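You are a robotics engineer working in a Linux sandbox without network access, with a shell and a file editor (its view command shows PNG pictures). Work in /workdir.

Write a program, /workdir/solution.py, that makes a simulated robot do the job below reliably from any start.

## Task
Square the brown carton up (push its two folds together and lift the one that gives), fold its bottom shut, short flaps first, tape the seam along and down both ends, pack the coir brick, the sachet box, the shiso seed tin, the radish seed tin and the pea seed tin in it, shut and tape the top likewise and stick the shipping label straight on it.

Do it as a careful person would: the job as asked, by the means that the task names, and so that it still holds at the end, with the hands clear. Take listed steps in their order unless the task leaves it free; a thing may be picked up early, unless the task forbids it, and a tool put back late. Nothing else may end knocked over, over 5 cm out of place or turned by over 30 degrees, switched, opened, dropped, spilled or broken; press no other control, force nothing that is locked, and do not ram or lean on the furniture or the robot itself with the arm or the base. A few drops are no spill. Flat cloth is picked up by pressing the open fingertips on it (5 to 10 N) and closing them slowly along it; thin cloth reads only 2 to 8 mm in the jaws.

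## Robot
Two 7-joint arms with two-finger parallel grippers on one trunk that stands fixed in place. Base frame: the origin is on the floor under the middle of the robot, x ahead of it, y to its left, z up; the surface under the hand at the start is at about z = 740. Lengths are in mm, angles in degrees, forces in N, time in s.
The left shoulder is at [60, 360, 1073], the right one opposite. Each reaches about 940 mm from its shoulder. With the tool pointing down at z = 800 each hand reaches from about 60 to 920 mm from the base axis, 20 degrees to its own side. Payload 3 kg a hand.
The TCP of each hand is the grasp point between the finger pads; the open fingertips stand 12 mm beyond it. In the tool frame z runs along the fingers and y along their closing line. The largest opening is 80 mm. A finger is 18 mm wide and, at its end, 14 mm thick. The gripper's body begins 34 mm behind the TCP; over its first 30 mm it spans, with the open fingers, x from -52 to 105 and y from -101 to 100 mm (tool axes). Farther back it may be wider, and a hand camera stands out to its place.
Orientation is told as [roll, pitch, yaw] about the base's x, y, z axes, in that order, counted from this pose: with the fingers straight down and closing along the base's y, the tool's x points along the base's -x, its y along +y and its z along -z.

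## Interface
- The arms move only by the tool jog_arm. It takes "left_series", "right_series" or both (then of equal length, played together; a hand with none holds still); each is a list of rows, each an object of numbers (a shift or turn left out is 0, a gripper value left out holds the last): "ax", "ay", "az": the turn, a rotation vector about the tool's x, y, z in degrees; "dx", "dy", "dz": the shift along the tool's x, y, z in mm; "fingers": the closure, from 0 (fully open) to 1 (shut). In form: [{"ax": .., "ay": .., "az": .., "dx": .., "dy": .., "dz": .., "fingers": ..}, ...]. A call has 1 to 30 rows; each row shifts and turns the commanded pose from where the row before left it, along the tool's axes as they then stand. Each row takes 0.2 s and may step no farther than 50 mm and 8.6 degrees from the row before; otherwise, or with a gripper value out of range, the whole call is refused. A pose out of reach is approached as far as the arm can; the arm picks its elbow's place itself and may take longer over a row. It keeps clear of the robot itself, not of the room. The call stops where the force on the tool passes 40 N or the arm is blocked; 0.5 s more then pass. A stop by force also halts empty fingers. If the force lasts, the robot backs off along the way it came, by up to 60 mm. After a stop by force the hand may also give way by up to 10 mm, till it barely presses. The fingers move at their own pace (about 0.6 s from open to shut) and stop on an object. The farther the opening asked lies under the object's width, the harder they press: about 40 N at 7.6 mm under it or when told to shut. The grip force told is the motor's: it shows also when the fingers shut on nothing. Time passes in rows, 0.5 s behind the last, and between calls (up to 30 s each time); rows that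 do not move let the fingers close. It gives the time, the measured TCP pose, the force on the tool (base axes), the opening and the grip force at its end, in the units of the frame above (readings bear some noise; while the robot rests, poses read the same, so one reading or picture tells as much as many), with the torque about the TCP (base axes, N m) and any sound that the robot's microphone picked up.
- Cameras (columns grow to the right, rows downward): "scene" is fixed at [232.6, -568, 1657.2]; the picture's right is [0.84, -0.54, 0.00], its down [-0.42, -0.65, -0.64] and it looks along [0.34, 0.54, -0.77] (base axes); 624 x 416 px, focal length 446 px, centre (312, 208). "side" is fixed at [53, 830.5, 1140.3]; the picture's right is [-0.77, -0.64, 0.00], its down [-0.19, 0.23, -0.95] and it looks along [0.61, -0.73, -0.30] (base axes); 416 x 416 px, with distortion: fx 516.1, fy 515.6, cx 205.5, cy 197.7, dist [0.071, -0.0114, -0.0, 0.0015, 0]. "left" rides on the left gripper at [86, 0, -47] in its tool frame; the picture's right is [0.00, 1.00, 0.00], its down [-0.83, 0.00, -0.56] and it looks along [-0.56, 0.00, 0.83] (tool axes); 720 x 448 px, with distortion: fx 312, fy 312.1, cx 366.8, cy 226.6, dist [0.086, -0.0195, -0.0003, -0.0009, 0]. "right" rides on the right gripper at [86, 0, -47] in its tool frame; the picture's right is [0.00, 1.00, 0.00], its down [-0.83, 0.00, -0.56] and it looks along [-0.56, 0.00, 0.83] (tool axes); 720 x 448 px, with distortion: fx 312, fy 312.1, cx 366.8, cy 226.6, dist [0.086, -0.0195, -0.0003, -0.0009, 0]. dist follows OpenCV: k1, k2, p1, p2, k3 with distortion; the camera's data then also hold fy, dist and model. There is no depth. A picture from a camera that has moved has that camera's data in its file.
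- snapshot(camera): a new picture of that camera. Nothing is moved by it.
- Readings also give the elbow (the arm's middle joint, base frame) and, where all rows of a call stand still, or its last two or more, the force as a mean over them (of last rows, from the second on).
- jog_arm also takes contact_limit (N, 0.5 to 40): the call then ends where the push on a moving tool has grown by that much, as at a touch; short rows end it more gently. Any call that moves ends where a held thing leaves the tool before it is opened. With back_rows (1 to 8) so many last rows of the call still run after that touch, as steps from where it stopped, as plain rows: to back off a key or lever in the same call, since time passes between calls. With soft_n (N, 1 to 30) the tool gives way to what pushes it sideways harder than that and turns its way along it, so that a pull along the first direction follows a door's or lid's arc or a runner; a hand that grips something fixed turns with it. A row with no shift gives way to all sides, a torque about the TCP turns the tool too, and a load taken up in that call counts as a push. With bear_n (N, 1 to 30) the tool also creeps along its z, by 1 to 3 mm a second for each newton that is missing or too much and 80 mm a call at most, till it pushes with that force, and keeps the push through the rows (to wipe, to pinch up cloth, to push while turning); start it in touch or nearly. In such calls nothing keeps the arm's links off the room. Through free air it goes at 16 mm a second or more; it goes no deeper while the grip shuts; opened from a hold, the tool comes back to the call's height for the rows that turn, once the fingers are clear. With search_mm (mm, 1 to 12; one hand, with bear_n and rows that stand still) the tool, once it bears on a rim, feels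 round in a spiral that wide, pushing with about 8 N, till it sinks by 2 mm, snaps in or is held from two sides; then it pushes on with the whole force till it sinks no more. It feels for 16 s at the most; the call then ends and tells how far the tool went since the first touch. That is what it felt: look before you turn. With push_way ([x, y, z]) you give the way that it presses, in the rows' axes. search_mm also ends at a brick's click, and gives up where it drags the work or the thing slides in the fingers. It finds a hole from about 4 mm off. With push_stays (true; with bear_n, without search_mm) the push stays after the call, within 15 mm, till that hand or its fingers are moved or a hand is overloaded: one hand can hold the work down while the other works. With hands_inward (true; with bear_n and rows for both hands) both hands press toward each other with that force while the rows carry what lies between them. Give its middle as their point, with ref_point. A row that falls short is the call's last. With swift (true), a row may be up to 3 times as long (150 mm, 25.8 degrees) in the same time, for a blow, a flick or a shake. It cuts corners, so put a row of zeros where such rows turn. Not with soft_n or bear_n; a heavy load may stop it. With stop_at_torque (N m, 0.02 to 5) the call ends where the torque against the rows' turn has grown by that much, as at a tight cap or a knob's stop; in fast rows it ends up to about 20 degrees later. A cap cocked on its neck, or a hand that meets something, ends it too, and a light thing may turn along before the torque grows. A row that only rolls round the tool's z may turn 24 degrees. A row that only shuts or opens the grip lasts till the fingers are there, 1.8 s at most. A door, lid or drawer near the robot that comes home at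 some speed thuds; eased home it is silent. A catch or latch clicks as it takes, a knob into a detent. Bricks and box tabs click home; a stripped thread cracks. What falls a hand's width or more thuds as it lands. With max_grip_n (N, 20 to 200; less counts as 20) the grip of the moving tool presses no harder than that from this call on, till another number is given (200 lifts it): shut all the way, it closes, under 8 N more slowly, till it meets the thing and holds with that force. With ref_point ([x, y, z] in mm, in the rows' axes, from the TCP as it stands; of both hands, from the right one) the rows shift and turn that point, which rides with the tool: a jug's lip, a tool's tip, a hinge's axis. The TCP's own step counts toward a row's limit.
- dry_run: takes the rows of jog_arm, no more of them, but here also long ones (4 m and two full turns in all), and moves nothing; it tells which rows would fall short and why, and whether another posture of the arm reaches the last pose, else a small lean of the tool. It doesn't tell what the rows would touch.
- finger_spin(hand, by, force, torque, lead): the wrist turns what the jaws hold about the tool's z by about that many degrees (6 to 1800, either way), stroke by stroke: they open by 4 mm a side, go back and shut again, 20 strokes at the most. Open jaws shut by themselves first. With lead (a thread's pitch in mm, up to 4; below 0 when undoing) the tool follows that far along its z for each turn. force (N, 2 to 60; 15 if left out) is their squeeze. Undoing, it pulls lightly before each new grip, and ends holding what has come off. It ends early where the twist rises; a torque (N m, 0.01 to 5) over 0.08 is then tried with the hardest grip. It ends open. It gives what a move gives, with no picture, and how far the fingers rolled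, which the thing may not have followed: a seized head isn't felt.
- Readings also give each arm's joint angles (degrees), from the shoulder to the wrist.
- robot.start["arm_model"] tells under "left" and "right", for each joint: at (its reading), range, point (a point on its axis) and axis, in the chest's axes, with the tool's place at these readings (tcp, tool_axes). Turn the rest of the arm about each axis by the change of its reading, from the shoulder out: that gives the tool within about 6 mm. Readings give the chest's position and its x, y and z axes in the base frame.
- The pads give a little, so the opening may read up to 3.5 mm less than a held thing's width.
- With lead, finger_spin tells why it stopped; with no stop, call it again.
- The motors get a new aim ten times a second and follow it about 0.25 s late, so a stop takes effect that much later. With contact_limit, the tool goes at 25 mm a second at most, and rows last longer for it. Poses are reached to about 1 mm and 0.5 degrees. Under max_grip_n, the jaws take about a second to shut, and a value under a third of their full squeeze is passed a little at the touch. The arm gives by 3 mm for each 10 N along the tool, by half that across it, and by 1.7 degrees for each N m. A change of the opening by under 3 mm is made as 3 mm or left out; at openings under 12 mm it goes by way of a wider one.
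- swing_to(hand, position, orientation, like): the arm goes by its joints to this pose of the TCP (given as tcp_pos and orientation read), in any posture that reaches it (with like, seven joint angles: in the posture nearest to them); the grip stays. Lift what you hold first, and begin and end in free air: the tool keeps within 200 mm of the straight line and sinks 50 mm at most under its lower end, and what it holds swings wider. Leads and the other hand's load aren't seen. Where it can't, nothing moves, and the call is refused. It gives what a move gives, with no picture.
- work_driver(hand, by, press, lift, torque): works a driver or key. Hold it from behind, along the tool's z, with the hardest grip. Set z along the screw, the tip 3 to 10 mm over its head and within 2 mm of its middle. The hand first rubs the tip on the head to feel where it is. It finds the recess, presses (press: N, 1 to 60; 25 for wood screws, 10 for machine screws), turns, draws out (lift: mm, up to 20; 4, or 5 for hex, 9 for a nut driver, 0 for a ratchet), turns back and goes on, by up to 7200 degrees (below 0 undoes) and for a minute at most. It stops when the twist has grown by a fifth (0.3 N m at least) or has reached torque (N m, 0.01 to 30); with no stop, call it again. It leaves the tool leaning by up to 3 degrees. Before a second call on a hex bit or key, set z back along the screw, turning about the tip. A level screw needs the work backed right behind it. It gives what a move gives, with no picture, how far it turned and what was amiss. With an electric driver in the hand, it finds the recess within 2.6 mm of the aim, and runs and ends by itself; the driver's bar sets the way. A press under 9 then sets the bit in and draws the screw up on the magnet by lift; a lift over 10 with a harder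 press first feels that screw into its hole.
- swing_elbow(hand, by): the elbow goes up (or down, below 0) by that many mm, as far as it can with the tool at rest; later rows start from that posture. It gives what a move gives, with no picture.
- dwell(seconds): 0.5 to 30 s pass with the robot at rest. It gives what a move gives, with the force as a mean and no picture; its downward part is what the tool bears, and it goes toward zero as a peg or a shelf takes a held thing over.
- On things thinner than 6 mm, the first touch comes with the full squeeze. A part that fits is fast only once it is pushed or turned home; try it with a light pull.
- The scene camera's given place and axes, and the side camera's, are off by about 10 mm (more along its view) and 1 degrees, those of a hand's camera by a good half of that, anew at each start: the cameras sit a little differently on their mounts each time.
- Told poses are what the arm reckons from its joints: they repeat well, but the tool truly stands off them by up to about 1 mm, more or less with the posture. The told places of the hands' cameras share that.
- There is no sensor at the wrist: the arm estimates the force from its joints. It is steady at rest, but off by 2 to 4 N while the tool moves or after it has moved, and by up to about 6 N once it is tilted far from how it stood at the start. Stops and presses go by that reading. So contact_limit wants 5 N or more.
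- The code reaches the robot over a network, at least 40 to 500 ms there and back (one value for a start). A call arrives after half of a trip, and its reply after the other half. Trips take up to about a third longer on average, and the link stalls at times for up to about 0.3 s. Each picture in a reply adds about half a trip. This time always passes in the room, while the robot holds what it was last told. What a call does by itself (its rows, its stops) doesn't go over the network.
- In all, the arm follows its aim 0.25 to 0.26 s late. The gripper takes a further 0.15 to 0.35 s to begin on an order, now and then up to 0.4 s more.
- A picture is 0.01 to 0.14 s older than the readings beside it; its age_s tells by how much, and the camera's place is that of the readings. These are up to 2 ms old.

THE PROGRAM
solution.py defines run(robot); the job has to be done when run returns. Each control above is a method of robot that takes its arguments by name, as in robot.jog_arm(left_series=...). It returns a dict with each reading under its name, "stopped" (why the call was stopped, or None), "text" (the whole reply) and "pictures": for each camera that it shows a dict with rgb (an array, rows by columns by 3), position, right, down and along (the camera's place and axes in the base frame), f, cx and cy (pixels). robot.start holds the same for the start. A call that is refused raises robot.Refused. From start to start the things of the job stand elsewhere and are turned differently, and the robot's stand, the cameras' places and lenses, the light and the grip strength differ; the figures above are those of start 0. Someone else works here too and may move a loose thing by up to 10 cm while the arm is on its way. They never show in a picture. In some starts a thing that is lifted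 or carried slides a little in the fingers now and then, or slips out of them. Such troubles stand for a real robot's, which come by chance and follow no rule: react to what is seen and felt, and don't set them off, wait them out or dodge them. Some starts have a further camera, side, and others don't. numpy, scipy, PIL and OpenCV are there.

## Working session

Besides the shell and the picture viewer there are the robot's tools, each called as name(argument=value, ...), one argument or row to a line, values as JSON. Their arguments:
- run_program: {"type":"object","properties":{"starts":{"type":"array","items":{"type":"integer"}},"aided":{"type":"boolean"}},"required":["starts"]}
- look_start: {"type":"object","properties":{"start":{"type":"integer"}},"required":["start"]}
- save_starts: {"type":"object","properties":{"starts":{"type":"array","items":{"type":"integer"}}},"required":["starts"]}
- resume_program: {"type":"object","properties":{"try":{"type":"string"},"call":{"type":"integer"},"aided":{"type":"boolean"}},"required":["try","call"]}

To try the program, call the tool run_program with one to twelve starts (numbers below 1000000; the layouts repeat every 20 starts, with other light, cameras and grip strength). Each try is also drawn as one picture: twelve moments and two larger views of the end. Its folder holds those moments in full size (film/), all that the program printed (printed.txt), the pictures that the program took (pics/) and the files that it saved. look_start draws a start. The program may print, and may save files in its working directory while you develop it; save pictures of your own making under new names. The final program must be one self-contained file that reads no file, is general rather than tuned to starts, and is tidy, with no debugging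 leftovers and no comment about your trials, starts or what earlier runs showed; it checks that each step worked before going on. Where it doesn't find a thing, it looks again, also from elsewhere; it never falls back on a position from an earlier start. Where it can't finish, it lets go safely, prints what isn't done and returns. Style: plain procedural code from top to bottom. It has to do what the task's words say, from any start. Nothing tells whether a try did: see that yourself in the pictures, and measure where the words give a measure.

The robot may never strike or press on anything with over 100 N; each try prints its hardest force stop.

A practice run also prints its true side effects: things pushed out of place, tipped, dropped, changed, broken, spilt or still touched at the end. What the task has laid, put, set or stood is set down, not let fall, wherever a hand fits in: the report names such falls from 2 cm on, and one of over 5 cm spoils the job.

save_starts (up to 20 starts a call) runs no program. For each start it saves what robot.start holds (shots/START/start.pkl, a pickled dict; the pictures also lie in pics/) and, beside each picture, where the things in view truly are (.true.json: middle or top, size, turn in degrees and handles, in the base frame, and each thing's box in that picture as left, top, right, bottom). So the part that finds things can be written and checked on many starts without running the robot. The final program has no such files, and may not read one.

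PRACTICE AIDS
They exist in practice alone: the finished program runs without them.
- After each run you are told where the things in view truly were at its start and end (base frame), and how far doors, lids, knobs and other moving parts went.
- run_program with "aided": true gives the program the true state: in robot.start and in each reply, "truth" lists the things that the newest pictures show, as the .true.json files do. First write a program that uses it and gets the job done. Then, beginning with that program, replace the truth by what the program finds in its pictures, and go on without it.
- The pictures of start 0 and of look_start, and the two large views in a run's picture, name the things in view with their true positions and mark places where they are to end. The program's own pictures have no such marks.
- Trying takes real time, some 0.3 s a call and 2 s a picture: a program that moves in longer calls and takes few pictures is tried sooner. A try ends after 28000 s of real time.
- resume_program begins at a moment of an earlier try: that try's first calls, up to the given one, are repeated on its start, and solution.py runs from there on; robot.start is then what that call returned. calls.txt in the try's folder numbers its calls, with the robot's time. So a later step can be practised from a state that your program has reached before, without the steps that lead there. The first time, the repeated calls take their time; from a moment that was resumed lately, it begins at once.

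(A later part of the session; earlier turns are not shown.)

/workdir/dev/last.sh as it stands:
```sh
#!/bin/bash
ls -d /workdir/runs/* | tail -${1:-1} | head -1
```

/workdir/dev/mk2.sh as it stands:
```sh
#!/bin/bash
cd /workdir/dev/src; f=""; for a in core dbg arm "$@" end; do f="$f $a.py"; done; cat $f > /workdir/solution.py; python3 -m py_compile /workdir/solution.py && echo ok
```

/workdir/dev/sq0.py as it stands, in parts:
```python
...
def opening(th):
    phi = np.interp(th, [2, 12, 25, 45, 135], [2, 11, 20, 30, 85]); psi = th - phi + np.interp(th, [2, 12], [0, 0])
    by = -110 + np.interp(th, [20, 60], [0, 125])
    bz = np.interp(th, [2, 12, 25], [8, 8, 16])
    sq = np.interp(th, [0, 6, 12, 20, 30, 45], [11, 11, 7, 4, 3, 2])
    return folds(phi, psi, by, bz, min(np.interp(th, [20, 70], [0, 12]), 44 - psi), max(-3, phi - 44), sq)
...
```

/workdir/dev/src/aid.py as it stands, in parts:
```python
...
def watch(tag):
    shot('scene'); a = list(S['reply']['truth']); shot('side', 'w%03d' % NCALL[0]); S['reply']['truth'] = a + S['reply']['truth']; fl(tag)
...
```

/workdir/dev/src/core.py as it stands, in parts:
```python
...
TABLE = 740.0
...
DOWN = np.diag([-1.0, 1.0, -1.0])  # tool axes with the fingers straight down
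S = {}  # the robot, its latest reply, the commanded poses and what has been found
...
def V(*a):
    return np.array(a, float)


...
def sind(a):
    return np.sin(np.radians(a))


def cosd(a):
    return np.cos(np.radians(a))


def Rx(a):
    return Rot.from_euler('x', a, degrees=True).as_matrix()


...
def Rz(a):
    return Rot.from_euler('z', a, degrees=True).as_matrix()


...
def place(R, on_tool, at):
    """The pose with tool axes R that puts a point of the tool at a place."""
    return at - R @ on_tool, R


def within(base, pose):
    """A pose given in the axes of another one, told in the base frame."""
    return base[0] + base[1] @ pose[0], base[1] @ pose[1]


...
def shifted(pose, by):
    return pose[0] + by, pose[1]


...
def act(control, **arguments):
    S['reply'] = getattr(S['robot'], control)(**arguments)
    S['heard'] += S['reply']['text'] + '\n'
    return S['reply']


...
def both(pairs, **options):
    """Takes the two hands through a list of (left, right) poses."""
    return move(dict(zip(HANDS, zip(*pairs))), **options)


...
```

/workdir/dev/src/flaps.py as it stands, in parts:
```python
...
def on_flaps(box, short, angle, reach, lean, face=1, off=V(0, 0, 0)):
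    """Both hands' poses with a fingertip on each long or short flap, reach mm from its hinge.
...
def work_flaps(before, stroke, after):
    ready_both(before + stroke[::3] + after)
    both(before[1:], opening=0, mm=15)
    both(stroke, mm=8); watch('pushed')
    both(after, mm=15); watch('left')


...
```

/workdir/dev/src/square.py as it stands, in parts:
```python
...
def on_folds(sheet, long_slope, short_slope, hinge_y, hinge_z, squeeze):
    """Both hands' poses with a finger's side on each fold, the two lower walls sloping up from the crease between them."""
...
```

```bash
cd /workdir/dev/src; cat square.py carry.py flaps.py tape.py t9.py t10.py
```

```text
# ---------------------------------------------------------------- squaring the carton

def on_folds(sheet, long_slope, short_slope, hinge_y, hinge_z, squeeze):
    """Both hands' poses with a finger's side on each fold, the two lower walls sloping up from the crease between them."""
    angle = long_slope + short_slope
    gap = 3 * sind(angle / 2) - 1 - squeeze
    overlaps = np.interp(angle, [25, 50], [7, 17]), np.interp(angle, [45, 90], [7, 12])
    left = V(0, hinge_y + 220 * cosd(long_slope) + gap, hinge_z + 220 * sind(long_slope))
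    right = V(0, hinge_y - 150 * cosd(short_slope) - gap, hinge_z + 150 * sind(short_slope))
    leans = min(np.interp(angle, [10, 30], [0, 28]), 40 - short_slope), max(-3, long_slope - 43)
    return [within(sheet, place(Rx(lean) @ Rz(-90 * side) @ DOWN, V(-9, 0, 12 - overlap), fold))
            for lean, side, overlap, fold in zip(leans, (1, -1), overlaps, (left, right))]


def opened_by(sheet, angle):
    long_slope = np.interp(angle, [2, 12, 25, 45, 135], [2, 11, 20, 30, 85])
    return on_folds(sheet, long_slope, angle - long_slope, np.interp(angle, [20, 60], [-110, 15]), np.interp(angle, [12, 25, 50], [8, 10, 5]),
                    np.interp(angle, [6, 12, 20, 30, 45], [11, 7, 4, 3, 2]))


def square_up():
    """Pushes the two folds together, lifts them and opens the carton past square, so that it stays a tube."""
    sheet = find_sheet()
    opening = [opened_by(sheet, angle) for angle in [3, 4.5, 6, 8, 10, 12, 14.5, 17, 20, 23, 26] + list(range(30, 136, 5))]
    easing = [on_folds(sheet, 85 - 3 * t, 50 - 40 * t, 15, 16 - 9 * t, 2 + 2 * t) for t in np.linspace(0, 1, 9)[1:]]
    ready_both([on_folds(sheet, 0.5, 0.5, -110, 200, -8), on_folds(sheet, 0.5, 0.5, -110, 8, -8)] + opening[::5] + easing[::4])
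    both([on_folds(sheet, 0.5, 0.5, -110, 60, -8)], opening=48)
    both([on_folds(sheet, 0.5, 0.5, -110, 8, -8)], mm=15)
    both([on_folds(sheet, 0.5, 0.5, -110, 8, 11)], mm=3); fl('pushed')
    both(opening, mm=8); watch('opened')
    both(easing, mm=8); watch('eased')
    aside = sheet[1] @ V(0, 1, 0)
    both([(shifted(S['left'], 45 * aside), shifted(S['right'], -15 * aside))], mm=5); watch('let go')
    both([(shifted(S['left'], 60 * aside + V(0, 0, 60)), shifted(S['right'], -100 * aside + V(0, 0, 230)))]); watch('free')
    S['centre'] = within(sheet, flat(V(0, -55, -TABLE), 0))[0]


# ---------------------------------------------------------------- moving the carton between both hands

HALF_LENGTH, HALF_WIDTH = 113.75, 78.5  # outside
BOTTOM_UP, UPRIGHT = 918.75, 847.0  # the height of the face that is on top


def clamp(centre, heading, roll, tilt, half):
    """Both hands' poses with their fingertips half mm to either side of a place. At roll 0 the cameras are underneath."""
    pair = []
    for side in (1, -1):
        R = Rz(heading) @ Ry(roll) @ frame(V(0, -side * cosd(tilt), -sind(tilt)), V(0, 0, -1))
        pair.append(place(R, V(0, 0, 12), centre + Rz(heading) @ V(0, side * (half + 9 * sind(tilt)), 0)))
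    return pair


def clamp_way(stations, tilt, half):
    """Clamp poses in short steps through a list of (centre, heading, roll)."""
    way = []
    for a, b in zip(stations, stations[1:]):
        count = int(max(np.linalg.norm(b[0] - a[0]) / 20, abs(b[1] - a[1]) / 5, abs(b[2] - a[2]) / 5, 1))
        way += [clamp(*(u + (v - u) * (k + 1) / count for u, v in zip(a, b)), tilt, half) for k in range(count)]
    return way


def carry(stations):
    """Takes the carton between the fingertips of both hands and carries it through a list of (grip centre, heading, roll)."""
    first, last = stations[0], stations[-1]
    half = HALF_WIDTH - 2.5
    way = clamp_way(stations, 0, half)
    before = [clamp(first[0] + V(0, 0, 120), *first[1:], 0, half + 90), clamp(*first, 0, half + 30)]
    after = [clamp(*last, 0, half + 20), clamp(last[0] + V(0, 0, 120), *last[1:], 0, half + 90)]
    ready_both(before + way[::3] + after)
    both(before[1:], opening=64)
    both([clamp(*first, 0, half)], mm=4)
    settle(); watch('clamped')
    both(way[:-1], mm=20, deg=5); watch('carried')
    both(way[-1:], mm=3); watch('down')
    both(after[:1], mm=5); watch('open')
    both(after[1:])


def stand_bottom_up():
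    """Tips the tube, whose bottom faces the robot, on to its top flaps at the work spot."""
    centre, heading = find_tube()
    grip, end = V(*centre[:2], 900), S['spot'] + V(46.5, 0, 0)
    carry([(grip, heading, 90), (grip + V(0, 0, 60), heading, 90), (end + V(-15, 0, 955), 0, 135),
           (end + V(0, 0, 900), 0, 180), (end + V(0, 0, 875), 0, 180), (end + V(0, 0, 865), 0, 180)])
    S['centre'], S['heading'], S['top'] = S['spot'], 0, BOTTOM_UP


def turn_over():
    """Turns the carton from its top flaps on to an end, and from there on to its taped bottom."""
    centre, heading = find_carton()
    heading = nearest(heading, 0, 180)
    grip, spot = centre + Rz(heading) @ V(-46, 0, 892), S['spot']
    carry([(grip, heading, 0), (grip + V(0, 0, 70), heading, 10), (spot + V(0, 0, 980), 0, 45), (spot + V(50, 0, 945), 0, 80),
           (spot + V(60, 0, 912), 0, 90), (spot + V(60, 0, 900), 0, 90)])
    carry([(spot + V(0, 0, 900), 0, 90), (spot + V(0, 0, 940), 0, 100), (spot + V(25, 0, 940), 0, 135), (spot + V(46, 0, 880), 0, 175),
           (spot + V(46, 0, 838), 0, 180), (spot + V(46, 0, 826), 0, 180)])
    S['centre'], S['heading'], S['top'] = spot, 0, UPRIGHT


def swivel(by):
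    """Slides the carton round between the sides of both hands' fingers, by its long walls or by its ends."""
    centre, heading = find_carton()
    facing = nearest(heading, -by / 2, 90)
    half = HALF_WIDTH if abs(nearest(facing - heading, 0, 180)) < 45 else HALF_LENGTH
    height = V(0, 0, S['top'] - 28)
    first, last = (centre + height, facing, 0), (S['spot'] + height, facing + by + nearest(S['heading'] - heading, 0, 180), 0)
    way = clamp_way([first, last], 78, half)
    before = [clamp(first[0] + V(0, 0, 110), *first[1:], 70, half + 40), clamp(*first, 78, half + 15)]
    after = [clamp(*last, 78, half + 15), clamp(last[0] + V(0, 0, 110), *last[1:], 70, half + 40)]
    ready_both(before + way[::3] + after)
    both(before[1:], opening=80, mm=20)
    both([clamp(*first, 78, half)], mm=4); watch('caged')
    both(way, mm=15, deg=5); watch('turned')
    both([clamp(*last, 78, half - 2.5)], mm=2)
    settle(); watch('squeezed')
    both(after[:1], mm=5); watch('open')
    both(after[1:])
    S['centre'], S['heading'] = S['spot'], S['heading'] + by


# ---------------------------------------------------------------- flaps

def on_flaps(box, short, angle, reach, lean, face=1, off=V(0, 0, 0)):
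    """Both hands' poses with a fingertip on each long or short flap, reach mm from its hinge.

    The angle is 0 for a flap that stands straight up and 90 for a shut one. The fingers are on the flaps' outer
    faces, or with face -1 on their inner ones, and the hands lean outward."""
    pair, up = [], V(0, 0, 1)
    for side in (1, -1):
        out = side * (V(1, 0, 0) if short else V(0, 1, 0))
        hinge = (112 * out + (S['top'] - 5.75) * up if short else 77 * out + (S['top'] - 1.75) * up) + off[0] * out + off[2] * up
        R = frame(-out * sind(lean) - up * cosd(lean), out)
        along, normal = up * cosd(angle) - out * sind(angle), face * (out * cosd(angle) + up * sind(angle))
        if face == 1 and angle < -lean:
            pose = place(R, V(-10.75, 0, reach - 63), hinge + 75 * along)
        else:
            pose = place(R, V(0, 0, 12), hinge + reach * along + (1.75 + 9 * abs(R[:, 0] @ normal)) * normal)
        pair.append(within(box, pose))
    return pair


def work_flaps(before, stroke, after):
    ready_both(before + stroke[::3] + after)
    both(before[1:], opening=0, mm=15)
    both(stroke, mm=8); watch('pushed')
    both(after, mm=15); watch('left')


def splay_long_flaps(to):
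    box = flat(*find_carton(0))
    angles = np.arange(0, to - 1, -7.5)
    work_flaps([on_flaps(box, False, 0, 100, 12, -1, V(-8, 0, 0)), on_flaps(box, False, 0, 60, 12, -1, V(-8, 0, 0))],
               [on_flaps(box, False, angle, 60, np.interp(angle, [-40, 0], [0, 12]), -1) for angle in angles],
               [on_flaps(box, False, angle, 60, 0, -1) for angle in (to + 25, to + 55)] + [on_flaps(box, False, -60, 60, 0, -1, V(40, 0, 70))])


def fold_short_flaps():
    """Folds the short flaps far into the carton, so that they spring back no farther than level."""
    box = flat(*find_carton(0))
    stroke = [on_flaps(box, True, angle, np.interp(angle, [30, 90, 150], [60, 44, 35]), 14) for angle in np.arange(0, 156, 7.75)]
    work_flaps([on_flaps(box, True, 0, 100, 14, 1, V(12, 0, 0)), on_flaps(box, True, 0, 60, 14, 1, V(12, 0, 0))], stroke,
               stroke[-2:8:-3] + [on_flaps(box, True, 70, 50, 14, 1, V(10, 0, 70))])


def fold_long_flaps(start):
    box = flat(*find_carton(0))
    stroke = [on_flaps(box, False, angle, np.interp(angle, [30, 90], [60, 42]), 30) for angle in np.arange(90, start, -7.5)[::-1]]
    work_flaps([on_flaps(box, False, start, 60, 30, 1, V(50, 0, 90)), on_flaps(box, False, start, 60, 30, 1, V(16, 0, 0))], stroke,
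               stroke[-2:-10:-3] + [on_flaps(box, False, 20, 60, 30, 1, V(60, 0, 40))])


# ---------------------------------------------------------------- taping

ROLLER = V(141, -50, 0)  # in the gun's axes: x from the handle to the head, z up as it lies on the table
GRIP = (V(-44, -18, 3), Ry(-30) @ Rz(180) @ DOWN)
UPRIGHT = np.column_stack([V(0, 0, -1), V(1, 0, 0), V(0, -1, 0)])
HALF = 113.75


def gun_at(box, x, z, lean, y=0):
    """The right hand's pose with the gun's roller at a place of the carton's frame, the handle leaning ahead."""
    G = Ry(-lean) @ UPRIGHT
    return within(box, within((V(x, y, z) - G @ ROLLER, G), S['grip']))


def on_seam(box, top, s, press, lean):
    """The gun's pose s mm along the tape's track, counted from the top of the first end wall."""
    r, bend = 12 - press, np.pi * 6
    first, second = np.clip(s / bend, 0, 1) * 90, np.clip((s - bend - 2 * HALF) / bend, 0, 1) * 90
    x = HALF - np.clip(s - bend, 0, 2 * HALF) + r * cosd(first + second)
    z = top + min(s, 0) - max(s - 2 * bend - 2 * HALF, 0) + r * sind(first + second)
    return gun_at(box, x, z, lean)
def trial():
    survey()
    square_up()
    stand_bottom_up()
    splay_long_flaps(-90)
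    fold_short_flaps()
    fold_long_flaps(-50)
    swivel(-50)
    swivel(90)
    swivel(90)
def state(tag):
    shot('scene'); a = list(S['reply']['truth']); shot('side', 'w%03d' % NCALL[0]); S['reply']['truth'] = a + S['reply']['truth']
    c = V(*T('brown carton')['centre']); seen = {x['name'][13:] for x in S['reply']['truth']}
    trace(tag, 'front', c[1:], [(n, T(n)['pivot'][1:], T(n)['now']) for n in ('back wall', 'right wall', 'left wall') if n in seen], 'L', pose_of('left')[0][1:], force('left')[1:], 'R', pose_of('right')[0][1:], force('right')[1:])
def trial():
    survey(); sheet = find_sheet()
    both([on_folds(sheet, 0.5, 0.5, -110, 200, -8)], opening=48)
    both([on_folds(sheet, 0.5, 0.5, -110, 8, -8)], mm=15)
    both([on_folds(sheet, 0.5, 0.5, -110, 8, 11)], mm=3); fl('pushed')
    both([opened_by(sheet, angle) for angle in [3, 4.5, 6, 8, 10, 12, 14.5, 17, 20, 23, 26] + [30]], mm=8); state('30'); last = 30
    for a in (45, 60, 75, 90, 105, 120, 130, 135):
        both([opened_by(sheet, b) for b in range(max(last + 5, a - 10), a + 1, 5)], mm=8); state(a); last = a
    act('dwell', seconds=4); state('held')
    for t in np.linspace(0, 1, 5)[1:]:
        both([on_folds(sheet, 85 - 3 * u, 50 - 38 * u, 15, 5, 2) for u in (t - .125, t)], mm=8); state(t)
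    aside = sheet[1] @ V(0, 1, 0)
    both([(shifted(S['left'], 45 * aside), shifted(S['right'], -25 * aside))], mm=5); state('let go')
    both([(shifted(S['left'], 60 * aside + V(0, 0, 60)), shifted(S['right'], -100 * aside + V(0, 0, 230)))]); state('free')
```

View /workdir/start0/pics/000_scene.png

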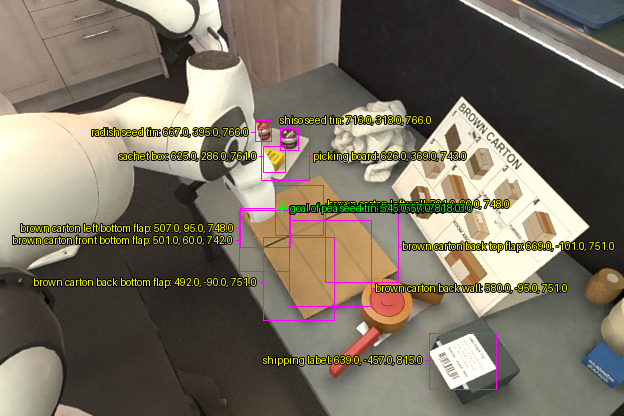

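```bash
cd /workdir; d=$(dev/last.sh); echo $d; cat $d/log.txt | cut -c1-260; ls $d; ls dev dev/src/old; ls -d runs/* 2>/dev/null | tail -3
```

```text
/workdir/runs/069_start16
spot [560.  -1.   0.]
pushed #11 t=13 c=[561.0, 105.0, 742.0] yaw -90.0 tilt 0 [178.0]  | FL[ 1.5 25.6  3.1] FR[ -0.6 -25.7   3.3]
30 front [130. 783.] [('back wall', [-121.0, 766.0], 149.4), ('left wall', [83.0, 848.0], 30.6)] L [235.1 840. ] [5.2 1.8] R [-130.4  773. ] [-5.6 -1. ]
45 front [172. 791.] [('back wall', [-71.0, 783.0], 137.8), ('right wall', [73.0, 743.0], 42.2), ('left wall', [125.0, 882.0], 42.2)] L [273.9 856.7] [5.9 2.4] R [-81.2 789.5] [-7.2 -1.1]
60 front [208. 805.] [('back wall', [-23.0, 796.0], 124.1), ('right wall', [117.0, 743.0], 55.9), ('left wall', [157.0, 923.0], 55.9)] L [302.9 883.5] [8.  5.5] R [-33.4 802.3] [-12.6   2.6]
75 front [197. 819.] [('back wall', [-16.0, 811.0], 108.0), ('right wall', [118.0, 742.0], 72.0), ('left wall', [140.0, 966.0], 72.0)] L [280. 911.] [16.  12.2] R [-27.2 814.7] [-12.9   3.6]
90 front [182. 831.] [('back wall', [-7.0, 825.0], 91.3), ('right wall', [118.0, 742.0], 88.7), ('left wall', [118.0, 1006.0], 88.7)] L [251.5 935. ] [14.6 17.3] R [-19.3 825.4] [-13.8   6.7]
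105 front [164. 840.] [('back wall', [4.0, 842.0], 73.3), ('right wall', [115.0, 742.0], 106.7), ('left wall', [98.0, 1041.0], 106.7)] L [220.1 951.9] [12.6 21.6] R [ -6.2 834.7] [-3.5  0.4]
120 front [145. 847.] [('back wall', [15.0, 853.0], 57.1), ('right wall', [115.0, 741.0], 122.9), ('left wall', [72.0, 1065.0], 122.9)] L [184.1 964.7] [ 9.  26.7] R [  5.4 845.5] [-1.3  0.8]
130 front [133. 850.] [('back wall', [23.0, 859.0], 46.5), ('right wall', [115.0, 741.0], 133.5), ('left wall', [54.0, 1077.0], 133.5)] L [159.3 969.5] [ 5.5 26.6] R [ 12.6 851.8] [-0.6  0. ]
135 front [129. 851.] [('back wall', [22.0, 859.0], 45.0), ('right wall', [115.0, 741.0], 135.0), ('left wall', [46.0, 1077.0], 135.0)] L [151.9 970.4] [14.9 25.9] R [ 11.7 850.8] [-12.2 -10.1]
held front [129. 851.] [('back wall', [22.0, 859.0], 45.0), ('right wall', [115.0, 741.0], 135.0), ('left wall', [46.0, 1077.0], 135.0)] L [151.9 970.3] [14.8 25.7] R [ 11.7 850.8] [-12.1 -10.2]
0.25 front [129. 851.] [('back wall', [7.0, 847.0], 52.3), ('right wall', [115.0, 742.0], 127.7), ('left wall', [32.0, 1065.0], 127.7)] L [150.5 971.9] [ 3.4 25.1] R [ -1.  837.2] [-0.8 -0.2]
0.5 front [132. 851.] [('back wall', [-9.0, 828.0], 63.4), ('right wall', [114.0, 742.0], 116.6), ('left wall', [23.0, 1046.0], 116.6)] L [154.  972.9] [ 3.9 25.6] R [-15.5 816.6] [-1.4  1.8]
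0.75 front [134. 851.] [('back wall', [-21.0, 807.0], 74.2), ('right wall', [114.0, 742.0], 105.8), ('left wall', [16.0, 1024.0], 105.8)] L [157.2 973.2] [ 4.6 25.6] R [-26.4 794.4] [-1.   1.9]
1.0 front [137. 850.] [('back wall', [-31.0, 784.0], 85.4), ('right wall', [114.0, 743.0], 94.6), ('left wall', [13.0, 1000.0], 94.6)] L [160.8 972.9] [ 3.4 22.6] R [-35.2 771.2] [-4.4  2.8]
let go front [142. 849.] [('back wall', [-39.0, 744.0], 105.4), ('right wall', [111.0, 743.0], 74.6), ('left wall', [19.0, 956.0], 74.6)] L [205.1 962.5] [-0.5  2.1] R [-58.3 770.1] [0.4 1.3]
free front [142. 849.] [('back wall', [-39.0, 744.0], 105.4), ('left wall', [19.0, 956.0], 74.6)] L [ 265.1 1022.4] [-1.   0.6] R [-159.1  999.4] [-0.7  0. ]
calls.txt
film
film.png
log.txt
pics
printed.txt
solution.py
w013.pkl
w013.png
w016.pkl
w016.png
w019.pkl
w019.png
w022.pkl
w022.png
w025.pkl
w025.png
w028.pkl
w028.png
w031.pkl
w031.png
w034.pkl
w034.png
w037.pkl
w037.png
w040.pkl
w040.png
w043.pkl
w043.png
w046.pkl
w046.png
w049.pkl
w049.png
w052.pkl
w052.png
w055.pkl
w055.png
w058.pkl
w058.png
dev:
arm.py
cl0.py
e1.py
e10.py
e11.py
e12.py
e13.py
e14.py
e15.py
e16.py
e17.py
e18.py
e19.py
e2.py
e20.py
e21.py
e22.py
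e23.py
e24.py
e25.py
e26.py
e27.py
e28.py
e29.py
e3.py
e30.py
e31.py
e4.py
e5.py
e6.py
e7.py
e8.py
e9.py
end0.py
fl0.py
gun0.py
k1.py
k10.py
k11.py
k12.py
k13.py
k14.py
k15.py
k2.py
k3.py
k4.py
k5.py
k6.py
k7.py
k8.py
k9.py
kin.py
kin2.py
last.sh
lay.py
lib0.py
mk.sh
mk2.sh
mont.py
off.py
off2.py
sq0.py
src
top.py
top2.py
tp.py
v1.py
v2.py
v3.py
vis.py

dev/src/old:
arm.py
carry.py
t1.py
t2.py
t3.py
t4.py
t5.py
t6.py
t7.py
t8.py
tape.py
runs/067_start16
runs/068_start16
runs/069_start16
```

View /workdir/runs/069_start16/film.png

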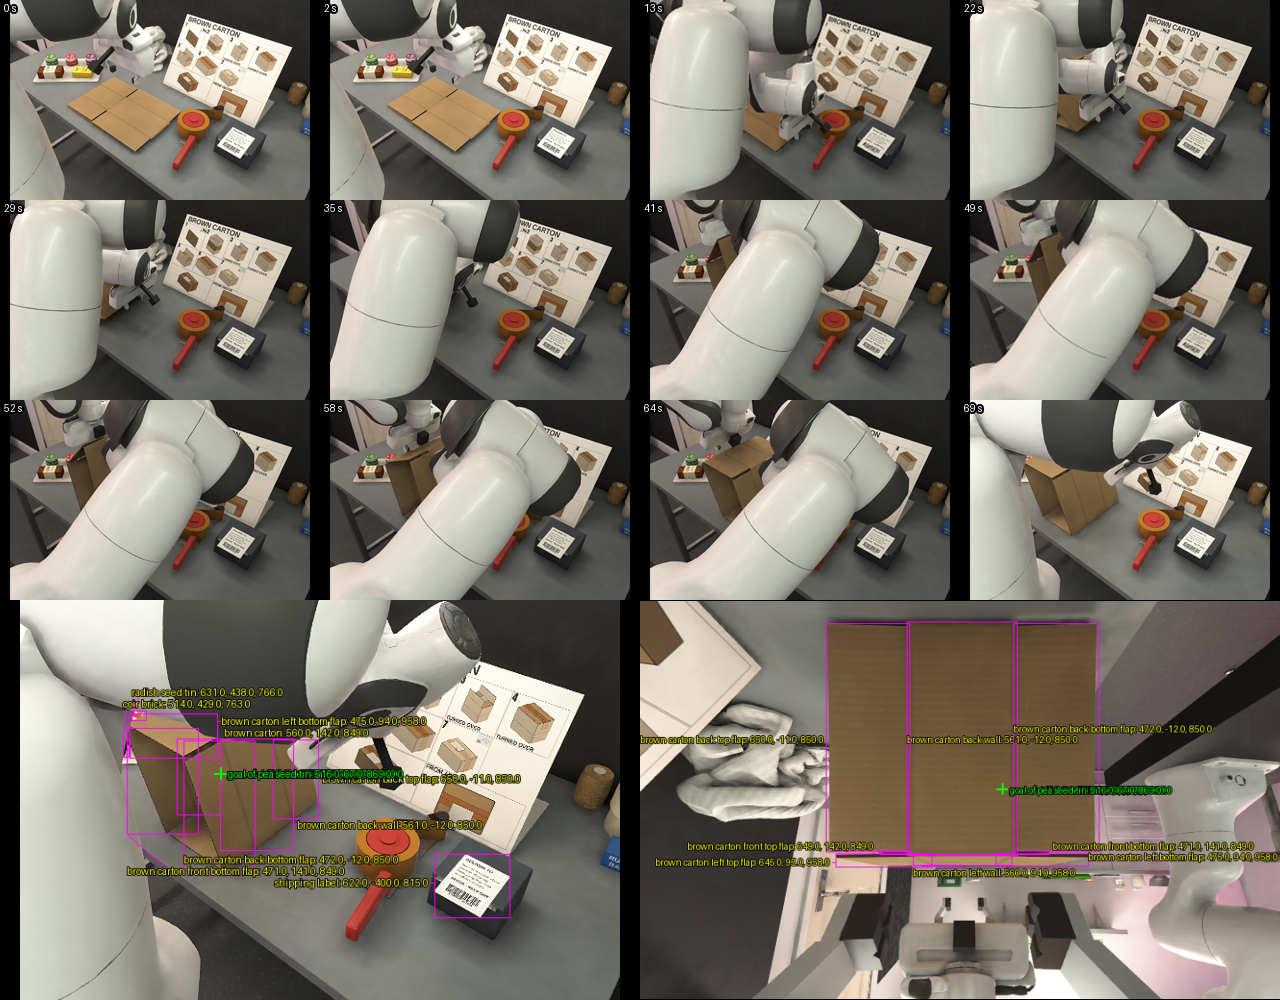

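```bash
cd /workdir; cat dev/src/old/t6.py; cat dev/src/old/tape.py; cat dev/src/old/t7.py; cat runs/066_start16/log.txt | cut -c1-220 | grep -v swung | head -70
```

```text
def hold_pose(box, x, z):
    lean = 10 * np.sign(x)
    return within(box, place(Ry(lean) @ (DOWN if x < 0 else Rz(180) @ DOWN), V(9, 0, 12), V(x, 0, z)))
def trial():
    shot('side'); fl('start'); qs()
    H = -50
    c, spot = V(555, 90, 866), V(555, -35, 866)
    S['shelf'] = 690; S['centre'] = spot
    both([clamp(spot + V(0, 0, 170), H, 0, 50, 50)]); shot('side')
    box = (V(555, -36, 0), Rz(H)); top = 918.75
    S['grip'] = GRIP
    gun = (V(605, -251, 769), Rz(10))
    turned = shifted(gun, V(-35, -3, 0))
    tail = (V(-130, -18, 0), Rz(180) @ DOWN)
    go('left', shifted(S['left'], V(-200, 200, 0)))
    pick = within(turned, GRIP)
    way = [shifted(within(gun, tail), V(0, -60, 270)), shifted(within(gun, tail), V(0, 0, 50)), within(gun, tail), within(turned, tail), shifted(within(turned, tail), V(0, 0, 40)), shifted(pick, V(0, 0, 40)), pick]
    ready('right', way); qs('ready')
    go('right', way[1], opening=44)
    go('right', way[2], mm=10); set_opening(['right'], 0); go('right', way[3], mm=8, deg=3); set_opening(['right'], 44)
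    go('right', way[4], way[5]); shot('right', 'g00'); trace(T('red tape gun'), turned[0])
    trace(go('right', pick, mm=5, contact_limit=7), pose_of('right')[0], pick[0])
    set_opening(['right'], 0); settle(); shot('right', 'g0'); gb('gripped', box)
    S['load']['right'] = [GRIP[1].T @ (at - GRIP[0]) for at in (V(36, 10, 0), V(115, -35, 0))]
    nudge('right', V(0, 0, 30), mm=10); gb('lifted', box)
    go('right', shifted(pick, V(0, -60, 280)))
    way = [gun_at(box, 170, top + 130, -48), gun_at(box, 150, top - 28, -48), on_seam(box, top, 0, 0, -48), on_seam(box, top, 30, 0, -35), on_seam(box, top, 140, 0, -15)]
    ready('right', way); gb('over', box); qs()
    ready('left', [hold_pose(box, -50, 1020), hold_pose(box, -50, 912)]); qs()
    go('left', hold_pose(box, -50, 965), opening=64, mm=15)
    go('left', hold_pose(box, -50, 911), mm=5); settle(); shot('side', 's1'); fl('held')
    go('right', way[1], mm=25); settle(); gb('near', box); shot('scene', 'c0'); qs(); shot('right', 'g1'); shot('left', 'l1')
    trace('grip force', S['reply']['right_grasp_force'])
    for p in (-4, -1, 1, 3, 5):
        go('right', on_seam(box, top, -30, p, -48), mm=4); settle(); gb('p %d' % p, box)
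    go('right', *[on_seam(box, top, s_, -10, -48) for s_ in (-30, 0, 6, 12, 19, 40)], mm=8); settle(); gb('round', box); shot('scene', 'c1')


# ---------------------------------------------------------------- taping

ROLLER = V(141, -50, 0)  # in the gun's axes: x from the handle to the head, z up as it lies on the table
GRIP = (V(-44, -18, 3), Ry(-30) @ Rz(180) @ DOWN)
UPRIGHT = np.column_stack([V(0, 0, -1), V(1, 0, 0), V(0, -1, 0)])
HALF = 113.75


def gun_at(box, x, z, lean, y=0):
    """The right hand's pose with the gun's roller at a place of the carton's frame, the handle leaning ahead."""
    G = Ry(-lean) @ UPRIGHT
    return within(box, within((V(x, y, z) - G @ ROLLER, G), S['grip']))


def on_seam(box, top, s, press, lean):
    """The gun's pose s mm along the tape's track, counted from the top of the first end wall."""
    r, bend = 12 - press, np.pi * 6
    first, second = np.clip(s / bend, 0, 1) * 90, np.clip((s - bend - 2 * HALF) / bend, 0, 1) * 90
    x = HALF - np.clip(s - bend, 0, 2 * HALF) + r * cosd(first + second)
    z = top + min(s, 0) - max(s - 2 * bend - 2 * HALF, 0) + r * sind(first + second)
    return gun_at(box, x, z, lean)
def trial():
    box = (V(555, -36, 0), Rz(-50)); top = 918.75; S['grip'] = GRIP; S['shelf'] = 690; S['centre'] = box[0]
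    shot('right')
    go('right', on_seam(box, top, -45, -12, -10), mm=15, deg=4)
    for p in np.arange(-5, 9, 1.5):
        go('right', on_seam(box, top, -45, p, -10), mm=4); settle(); gb('p %.1f' % p, box)
    for s_ in (-35, -25, -15):
        go('right', on_seam(box, top, s_, p, -10), mm=4); settle(); gb('s %.1f' % s_, box)
    go('right', on_seam(box, top, -15, -12, -10), on_seam(box, top, 60, -40, -10), on_seam(box, top, 60, -20, -45), mm=15, deg=4)
    for p in np.arange(-12, 3, 1.5):
        go('right', on_seam(box, top, 60, p, -45), mm=4); settle(); gb('top p %.1f' % p, box)
spot [560.  -1.   0.]
ready left direct 28/q4 clear 21 (76 21)
ready right direct 39/tb clear -23 (-5 -11)
   best 39/tb
   plan 9 2 6
pushed #17 t=26 c=[561.0, 105.0, 742.0] yaw -90.0 tilt 0 [178.0]  | FL[ 0.  26.6  3.7] FR[ -0.1 -28.3   4.9]
opened #22 t=42 c=[561.0, 138.0, 857.0] yaw -99.0 tilt 88 [45.0]  | FL[ 0.1 15.9 15.9] FR[  0.2 -14.6 -14.7]
eased #25 t=47 c=[560.0, 139.0, 852.0] yaw -91.0 tilt 84 [83.2]  | FL[-2.1  1.3 23.9] FR[-0.6  0.1  7.6]
let go #28 t=51 c=[560.0, 162.0, 848.0] yaw -90.0 tilt 72 [108.0]  | FL[0.7 1.4 6.7] FR[-0.5  3.6  8.5]
free #31 t=54 c=[560.0, 162.0, 847.0] yaw -90.0 tilt 72 [108.4]  | FL[ 2.  -0.7  0. ] FR[-1.  -0.5  0.1]
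ready left direct 20/tb clear 20 (20 30)
ready right direct 8/q2 clear -2 (16 -2)
   best 20/tb
   plan 17 2 16
clamped #46 t=79 c=[561.0, 158.0, 853.0] yaw -90.0 tilt 86 [93.8]  | FL[ 0.1 10.   4.3] FR[ -0.5 -12.2   9. ]
carried #49 t=86 c=[557.0, 75.0, 874.0] yaw -180.0 tilt 90 [89.5]  | FL[0.4 6.5 0.9] FR[-0.2 -5.3  2.8]
down #52 t=89 c=[557.0, 75.0, 866.0] yaw -180.0 tilt 90 [89.6]  | FL[-0.1  6.8  4.6] FR[ 0.1 -5.9  7.7]
open #55 t=92 c=[557.0, 75.0, 866.0] yaw -180.0 tilt 90 [89.8]  | FL[-1.2 -1.4 -0.3] FR[-0.6  1.5  1.9]
carton [557.  -2.   0.] 0.0
ready left direct 38/sh clear -10 (15 9)
   best 45/sh
   plan 15 2 16
ready right direct 38/sh clear -10 (14 3)
   best 45/sh
   plan 15 2 13
pushed #73 t=126 c=[557.0, 74.0, 866.0] yaw -179.0 tilt 90 [90.7] baB=-88 frB=-89 | FL[ 2.4 -2.3  4.8] FR[-0.2  2.9  4.5]
left #76 t=130 c=[558.0, 74.0, 866.0] yaw -179.0 tilt 90 [90.8] baB=-47 frB=-47 | FL[ 1.5 -1.1  0.2] FR[ 0.2  0.  -0.5]
carton [559.3  -3.    0. ] 1.0
ready left direct 25/sh clear 7 (15 7)
ready right direct 37/q4 clear 7 (13 7)
pushed #87 t=149 c=[559.0, 74.0, 866.0] yaw -179.0 tilt 90 [91.1] frB=-55 leB=150 riB=151 | FL[-6.4 -1.8  8. ] FR[4.7 1.  5.2]
left #90 t=153 c=[559.0, 74.0, 866.0] yaw -179.0 tilt 90 [91.4] baB=-47 frB=-47 leB=83 riB=83 | FL[ 0.2  0.7 -0.3] FR[ 0.8 -0.5  0. ]
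carton [560.3  -3.    0. ] 1.0
ready left direct 32/sh clear 2 (2 24)
ready right direct 36/q4 clear 2 (2 29)
   #99 t=172 ['stops so far: 1, the hardest at 44 N', 'stopped in row 3 (right hand): the force on the tool passed its limit at 44 N (the readings are from after the stop); the commanded pose is now the measured one']
TROUBLE stopped in row 3 (right hand): the force on the tool passed its limit at 44 N (the readings are from after the stop); the commanded pose is now the measured one
 qL [  9.   6.  15. 128.  41.  40. -95.] qR [-28.  10.  51. 128.  32.  39. -92.]
 #99 t=172 c=[571.0, 74.0, 930.0] yaw -179.0 tilt 90 [93.6] baB=-18 frB=-20 leB=82 riB=82 | FL[ 0.2  3.6 -0.7] FR[-0.2 -3.8 -1.1]
left [563.7  89.1 987.4] [-0.2, -29.9, -88.2]
right [566.8 -94.9 987.9] [0.0, -29.4, 90.3]
```

```bash
cd /workdir; cat runs/067_start16/log.txt | cut -c1-240; grep -n "def on_folds" -A 22 runs/067_start16/solution.py; grep -n "def trial" -A 14 runs/067_start16/solution.py; cat dev/vis.py
```

```text
spot [560.  -1.   0.]
pushed #11 t=14 c=[560.0, 105.0, 742.0] yaw -90.0 tilt 0 [178.0]  | FL[ 1.1 26.8  2.7] FR[  0.  -26.1   3.1]
60 front [206. 814.] [('back wall', [-17.0, 805.0], 116.9), ('right wall', [120.0, 745.0], 63.1), ('left wall', [152.0, 945.0], 63.1)] L [297.4 898.3] [ 1.8 -0.1] R [-28.2 811.3] [-3.4 -1.9]
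75 front [195. 824.] [('back wall', [-10.0, 817.0], 102.1), ('right wall', [121.0, 743.0], 77.9), ('left wall', [136.0, 982.0], 77.9)] L [274.2 920.5] [3.  0.5] R [-21.7 821. ] [-1.6 -1.6]
90 front [181. 834.] [('back wall', [-1.0, 829.0], 86.7), ('right wall', [121.0, 742.0], 93.3), ('left wall', [116.0, 1016.0], 93.3)] L [246.8 940.6] [5.4 6. ] R [-14.  831.6] [-5.1  1. ]
105 front [165. 843.] [('back wall', [9.0, 842.0], 70.8), ('right wall', [121.0, 742.0], 109.2), ('left wall', [94.0, 1045.0], 109.2)] L [215.7 956.9] [5.3 5.9] R [ -4.3 841.8] [-0.9 -0.3]
120 front [147. 848.] [('back wall', [22.0, 854.0], 54.1), ('right wall', [121.0, 742.0], 125.9), ('left wall', [70.0, 1069.0], 125.9)] L [181.4 967.2] [1.9 4.5] R [  7.9 852.5] [-1.8  0.7]
130 front [137. 851.] [('back wall', [30.0, 859.0], 45.0), ('right wall', [123.0, 741.0], 135.0), ('left wall', [54.0, 1077.0], 135.0)] L [159.8 971.2] [5.5 5.9] R [ 13.6 858.2] [-6.1 -2.4]
held front [137. 851.] [('back wall', [30.0, 859.0], 45.0), ('right wall', [123.0, 741.0], 135.0), ('left wall', [54.0, 1077.0], 135.0)] L [159.6 971.2] [5.1 5.4] R [ 13.5 858. ] [-5.7 -1.7]
0.125 front [137. 851.] [('back wall', [19.0, 850.0], 50.2), ('right wall', [123.0, 742.0], 129.8), ('left wall', [42.0, 1068.0], 129.8)] L [157.1 972.1] [ 3.  15.7] R [  6.3 844.8] [-0.6  1.5]
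0.25 front [137. 851.] [('back wall', [8.0, 838.0], 56.8), ('right wall', [123.0, 742.0], 123.2), ('left wall', [33.0, 1057.0], 123.2)] L [157.9 972.7] [ 2.7 23.5] R [ -1.9 830.2] [-0.5  1.7]
0.375 front [138. 851.] [('back wall', [-1.0, 827.0], 62.5), ('right wall', [123.0, 742.0], 117.5), ('left wall', [26.0, 1045.0], 117.5)] L [158.4 973.2] [ 2.9 26.8] R [ -9.6 818.6] [-0.2  2.1]
0.5 front [138. 851.] [('back wall', [-8.0, 817.0], 67.7), ('right wall', [123.0, 742.0], 112.3), ('left wall', [20.0, 1035.0], 112.3)] L [157.8 973.7] [ 3.2 26.5] R [-15.7 806.9] [-1.6  2. ]
0.625 front [138. 851.] [('back wall', [-14.0, 805.0], 72.7), ('right wall', [122.0, 742.0], 107.3), ('left wall', [14.0, 1023.0], 107.3)] L [158.  973.8] [ 3.3 26.4] R [-21.7 795.3] [-0.8  2.7]
0.75 front [138. 851.] [('back wall', [-19.0, 793.0], 77.8), ('right wall', [122.0, 743.0], 102.2), ('left wall', [9.0, 1011.0], 102.2)] L [158. 974.] [ 3.7 27.1] R [-26.3 783. ] [0.  1.1]
0.875 front [138. 852.] [('back wall', [-23.0, 782.0], 82.6), ('right wall', [122.0, 743.0], 97.4), ('left wall', [5.0, 1000.0], 97.4)] L [158.  974.1] [ 3.2 27.3] R [-29.1 770.5] [-0.7  2. ]
1.0 front [138. 852.] [('back wall', [-25.0, 775.0], 85.3), ('right wall', [122.0, 743.0], 94.8), ('left wall', [5.0, 993.0], 94.8)] L [158.2 974.4] [ 4.1 26.3] R [-30.7 764.5] [ 4.6 19.7]
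396:def on_folds(sheet, long_slope, short_slope, hinge_y, hinge_z, squeeze):
397-    """Both hands' poses with a finger's side on each fold, the two lower walls sloping up from the crease between them."""
398-    angle = long_slope + short_slope
399-    gap = 3 * sind(angle / 2) - 1 - squeeze
400-    overlap, steepest = np.interp(angle, [45, 90], [7, 16]), np.interp(angle, [45, 90], [44, 40])
401-    left = V(0, hinge_y + 220 * cosd(long_slope) + gap, hinge_z + 220 * sind(long_slope))
402-    right = V(0, hinge_y - 150 * cosd(short_slope) - gap, hinge_z + 150 * sind(short_slope))
403-    leans = min(np.interp(angle, [20, 70], [0, 12]), steepest - short_slope), max(-3, long_slope - steepest)
404-    return [within(sheet, place(Rx(lean) @ Rz(-90 * side) @ DOWN, V(-9, 0, 12 - overlap), fold))
405-            for lean, side, fold in zip(leans, (1, -1), (left, right))]
406-
407-
408-def opened_by(sheet, angle):
409-    long_slope = np.interp(angle, [2, 12, 25, 45, 135], [2, 11, 20, 30, 85])
410-    return on_folds(sheet, long_slope, angle - long_slope, np.interp(angle, [20, 60], [-110, 15]), np.interp(angle, [12, 25], [8, 16]),
411-                    np.interp(angle, [6, 12, 20, 30, 45], [11, 7, 4, 3, 2]))
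412-
413-
414-def square_up():
415-    """Pushes the two folds together, lifts them and opens the carton past square, so that it stays a tube."""
416-    sheet = find_sheet()
417-    opening = [opened_by(sheet, angle) for angle in [3, 4.5, 6, 8, 10, 12, 14.5, 17, 20, 23, 26] + list(range(30, 136, 5))]
418-    easing = [on_folds(sheet, 85 - 3 * t, 50 - 40 * t, 15, 16 - 9 * t, 2 + 2 * t) for t in np.linspace(0, 1, 9)[1:]]
594:def trial():
595-    survey(); sheet = find_sheet()
596-    both([on_folds(sheet, 0.5, 0.5, -110, 200, -8)], opening=48)
597-    both([on_folds(sheet, 0.5, 0.5, -110, 8, -8)], mm=15)
598-    both([on_folds(sheet, 0.5, 0.5, -110, 8, 11)], mm=3); fl('pushed')
599-    both([opened_by(sheet, angle) for angle in [3, 4.5, 6, 8, 10, 12, 14.5, 17, 20, 23, 26] + list(range(30, 61, 5))], mm=8); state('60')
600-    for a in (75, 90, 105, 120, 130):
601-        both([opened_by(sheet, a - 5), opened_by(sheet, a)], mm=8); state(a)
602-    act('dwell', seconds=4); state('held')
603-    for t in np.linspace(0, 1, 9)[1:]:
604-        both([on_folds(sheet, 82 - 0 * t, 48 - 40 * t, 15, max(16 - 40 * t, 5), 2)], mm=8); state(t)
605-
606-
607-def run(robot):
608-    begin(robot)
import numpy as np, cv2
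from scipy.spatial.transform import Rotation as Rot
from scipy.optimize import least_squares

def camera_of(pic, fix=None):
    axes = np.column_stack([pic['right'], pic['down'], pic['along']])
    u, _, vt = np.linalg.svd(axes); axes = u @ vt
    place = np.array(pic['position'], float)
    if fix is None: fix = pic.get('fix', np.zeros(6))
    return place + axes @ fix[:3], axes @ Rot.from_rotvec(np.radians(fix[3:])).as_matrix()

def project(pic, P):
    place, axes = camera_of(pic)
    d = (np.asarray(P, float) - place) @ axes
    z = np.where(d[..., 2] > 1, d[..., 2], np.nan)
    x, y = d[..., 0] / z, d[..., 1] / z
    if pic.get('dist') is not None:
        k1, k2, p1, p2, k3 = pic['dist']
        r = x * x + y * y
        r = np.where(r < 3, r, np.nan)
        s = 1 + r * (k1 + r * (k2 + r * k3))
        x, y = x * s + 2 * p1 * x * y + p2 * (r + 2 * x * x), y * s + p1 * (r + 2 * y * y) + 2 * p2 * x * y
    return np.nan_to_num(np.stack([x * pic['f'] + pic['cx'], y * pic.get('fy', pic['f']) + pic['cy']], -1), nan=-999)

def rays(pic, uv):
    K = np.array([[pic['f'], 0, pic['cx']], [0, pic.get('fy', pic['f']), pic['cy']], [0, 0, 1]])
    n = cv2.undistortPointsIter(np.asarray(uv, float).reshape(-1, 1, 2), K, pic.get('dist'), None, None, (3, 20, 1e-6)).reshape(-1, 2)
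    place, axes = camera_of(pic)
    d = np.column_stack([n, np.ones(len(n))]) @ axes.T
    return place, d / np.linalg.norm(d, axis=1)[:, None]

def on_plane(pic, uv, z):
    o, d = rays(pic, uv)
    return o + d * ((z - o[2]) / d[:, 2])[:, None]

def finger_mask(pic):
    h, w = pic['rgb'].shape[:2]
    m = np.full((h, w), 255, np.uint8)
    cv2.fillPoly(m, [np.array([[60, 448], [150, 335], [265, 320], [265, 448]]), np.array([[470, 448], [470, 320], [590, 335], [680, 448]])], 0)
    return m

def plan_view(pic, z, centre, half, res):
    a = np.arange(-half, half, res)
    X, Y = np.meshgrid(centre[0] - a, centre[1] - a, indexing='ij')
    uv = project(pic, np.stack([X, Y, np.full_like(X, z)], -1)).astype(np.float32)
    return cv2.remap(pic['rgb'], uv[..., 0], uv[..., 1], cv2.INTER_CUBIC), cv2.remap(finger_mask(pic), uv[..., 0], uv[..., 1], cv2.INTER_NEAREST)

def calibrate(pics, centre, z=775, verbose=False):
    sift = cv2.SIFT_create(contrastThreshold=0.02, enable_precise_upscale=True)
    feats = []
    half, res = 330, 0.8
    for pic in pics:
        pic['fix'] = np.zeros(6)
        im, mask = plan_view(pic, z, centre, half, res)
        kp, des = sift.detectAndCompute(cv2.cvtColor(im, cv2.COLOR_RGB2GRAY), cv2.erode(mask, np.ones((15, 15))))
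        keep = [i for i, k in enumerate(kp) if k.size < 14]
        pt = np.array([kp[i].pt for i in keep])
        P = np.column_stack([centre[0] + half - pt[:, 1] * res, centre[1] + half - pt[:, 0] * res, np.full(len(pt), z)])
        place, axes = camera_of(pic)
        d = (P - place) @ axes
        feats.append((P, d / np.linalg.norm(d, axis=1)[:, None], des[keep]))
    pairs = []
    for i in range(len(pics)):
        for j in range(i):
            near = (np.linalg.norm(feats[i][0][:, None] - feats[j][0][None], axis=2) < 60).astype(np.uint8)
            m = [a[0] for a in cv2.BFMatcher().knnMatch(feats[i][2], feats[j][2], k=2, mask=near) if len(a) == 2 and a[0].distance < min(0.7 * a[1].distance, 230)]
            if m: pairs.append((i, j, feats[i][1][[a.queryIdx for a in m]], feats[j][1][[a.trainIdx for a in m]]))
    def errors(fix):
        cams = [camera_of(p, fix) for p in pics]
        out = []
        for i, j, a, b in pairs:
            a, b = a @ cams[i][1].T, b @ cams[j][1].T
            base = cams[i][0] - cams[j][0]
            spread = np.hypot(np.linalg.norm(np.cross(base, a), axis=1), np.linalg.norm(np.cross(base, b), axis=1))
            out.append(np.cross(a, b) @ base / spread * pics[i]['f'])
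        return np.concatenate(out)
    fix = np.zeros(6)
    prior = np.array([5, 5, 7, .6, .6, .6])
    for scale in (10, 6, 3, 2, 1, 1, 0.6, 0.6):
        weight = 1 / (1 + (errors(fix) / scale) ** 2)
        fix = least_squares(lambda f: np.concatenate([errors(f) * weight, f / prior * 2]), fix).x
    e = errors(fix)
    if verbose: print('n', len(e), 'inl', (abs(e) < 1).sum(), 'med', np.median(abs(e)).round(2), 'before', np.median(abs(errors(np.zeros(6)))).round(2), 'fix', fix.round(2), [len(p[2]) for p in pairs])
    for p in pics: p['fix'] = fix
    return fix
```

```bash
cd /workdir/dev/src; python3 - <<'E'
import re
s=open('square.py').read()
s=s.replace('''    overlaps = np.interp(angle, [25, 50], [7, 17]), np.interp(angle, [45, 90], [7, 12])
''','''    overlap = np.interp(angle, [45, 90], [7, 16])
''')
s=s.replace('''    right = V(0, hinge_y - 150 * cosd(short_slope) - gap, hinge_z + 150 * sind(short_slope))
    leans = min(np.interp(angle, [10, 30], [0, 28]), 40 - short_slope), max(-3, long_slope - 43)
    return [within(sheet, place(Rx(lean) @ Rz(-90 * side) @ DOWN, V(-9, 0, 12 - overlap), fold))
            for lean, side, overlap, fold in zip(leans, (1, -1), overlaps, (left, right))]
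''','''    right = V(0, hinge_y - 150 * cosd(short_slope) - gap, hinge_z + 150 * sind(short_slope))
    leans = min(np.interp(angle, [20, 70], [0, 12]), 41 - short_slope), max(-3, long_slope - 41)
    return [within(sheet, place(Rx(lean) @ Rz(-90 * side) @ DOWN, V(-9, 0, 12 - overlap), fold))
            for lean, side, fold in zip(leans, (1, -1), (left, right))]
''')
s=s.replace("np.interp(angle, [12, 25, 50], [8, 10, 5])","np.interp(angle, [12, 25], [8, 16])")
s=s.replace("list(range(30, 136, 5))]","list(range(30, 131, 5))]")
s=s.replace("easing = [on_folds(sheet, 85 - 3 * t, 50 - 40 * t, 15, 16 - 9 * t, 2 + 2 * t) for t in np.linspace(0, 1, 9)[1:]]",
"easing = [(opening[-1][0], on_folds(sheet, 82, 48 - 40 * t, 15, 16 - 5 * t, 2)[1]) for t in np.linspace(0, 1, 9)[1:]]")
s=s.replace("    both(opening, mm=8); watch('opened')\n","    both(opening, mm=8); watch('opened')\n    act('dwell', seconds=3)\n")
s=s.replace("shifted(S['right'], -15 * aside))]","shifted(S['right'], -25 * aside))]")
s=s.replace("V(0, -55, -TABLE)","V(0, -40, -TABLE)")
open('square.py','w').write(s)
s=open('flaps.py').read()
s=s.replace('''    both(stroke, mm=8); watch('pushed')
''','''    both(stroke, mm=8); watch('pushed')
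    act('dwell', seconds=hold)
''').replace("def work_flaps(before, stroke, after):","def work_flaps(before, stroke, after, hold=3):")
s=s.replace('''    stroke = [on_flaps(box, False, angle, np.interp(angle, [30, 90], [60, 42]), 30) for angle in np.arange(90, start, -7.5)[::-1]]
    work_flaps([on_flaps(box, False, start, 60, 30, 1, V(50, 0, 90)), on_flaps(box, False, start, 60, 30, 1, V(16, 0, 0))], stroke,''','''    stroke = [on_flaps(box, False, angle, np.interp(angle, [30, 90], [60, 42]), np.interp(angle, [-50, 60], [0, 30])) for angle in np.arange(90, start, -7.5)[::-1]]
    work_flaps([on_flaps(box, False, start, 60, 0, 1, V(50, 0, 90)), on_flaps(box, False, start, 60, 0, 1, V(16, 0, 0))], stroke,''')
open('flaps.py','w').write(s)
s=open('tape.py').read()
s=s.replace("UPRIGHT","ON_ITS_HEAD")
open('tape.py','w').write(s)
E
../mk2.sh square carry flaps aid t9
```

```text
ok
```

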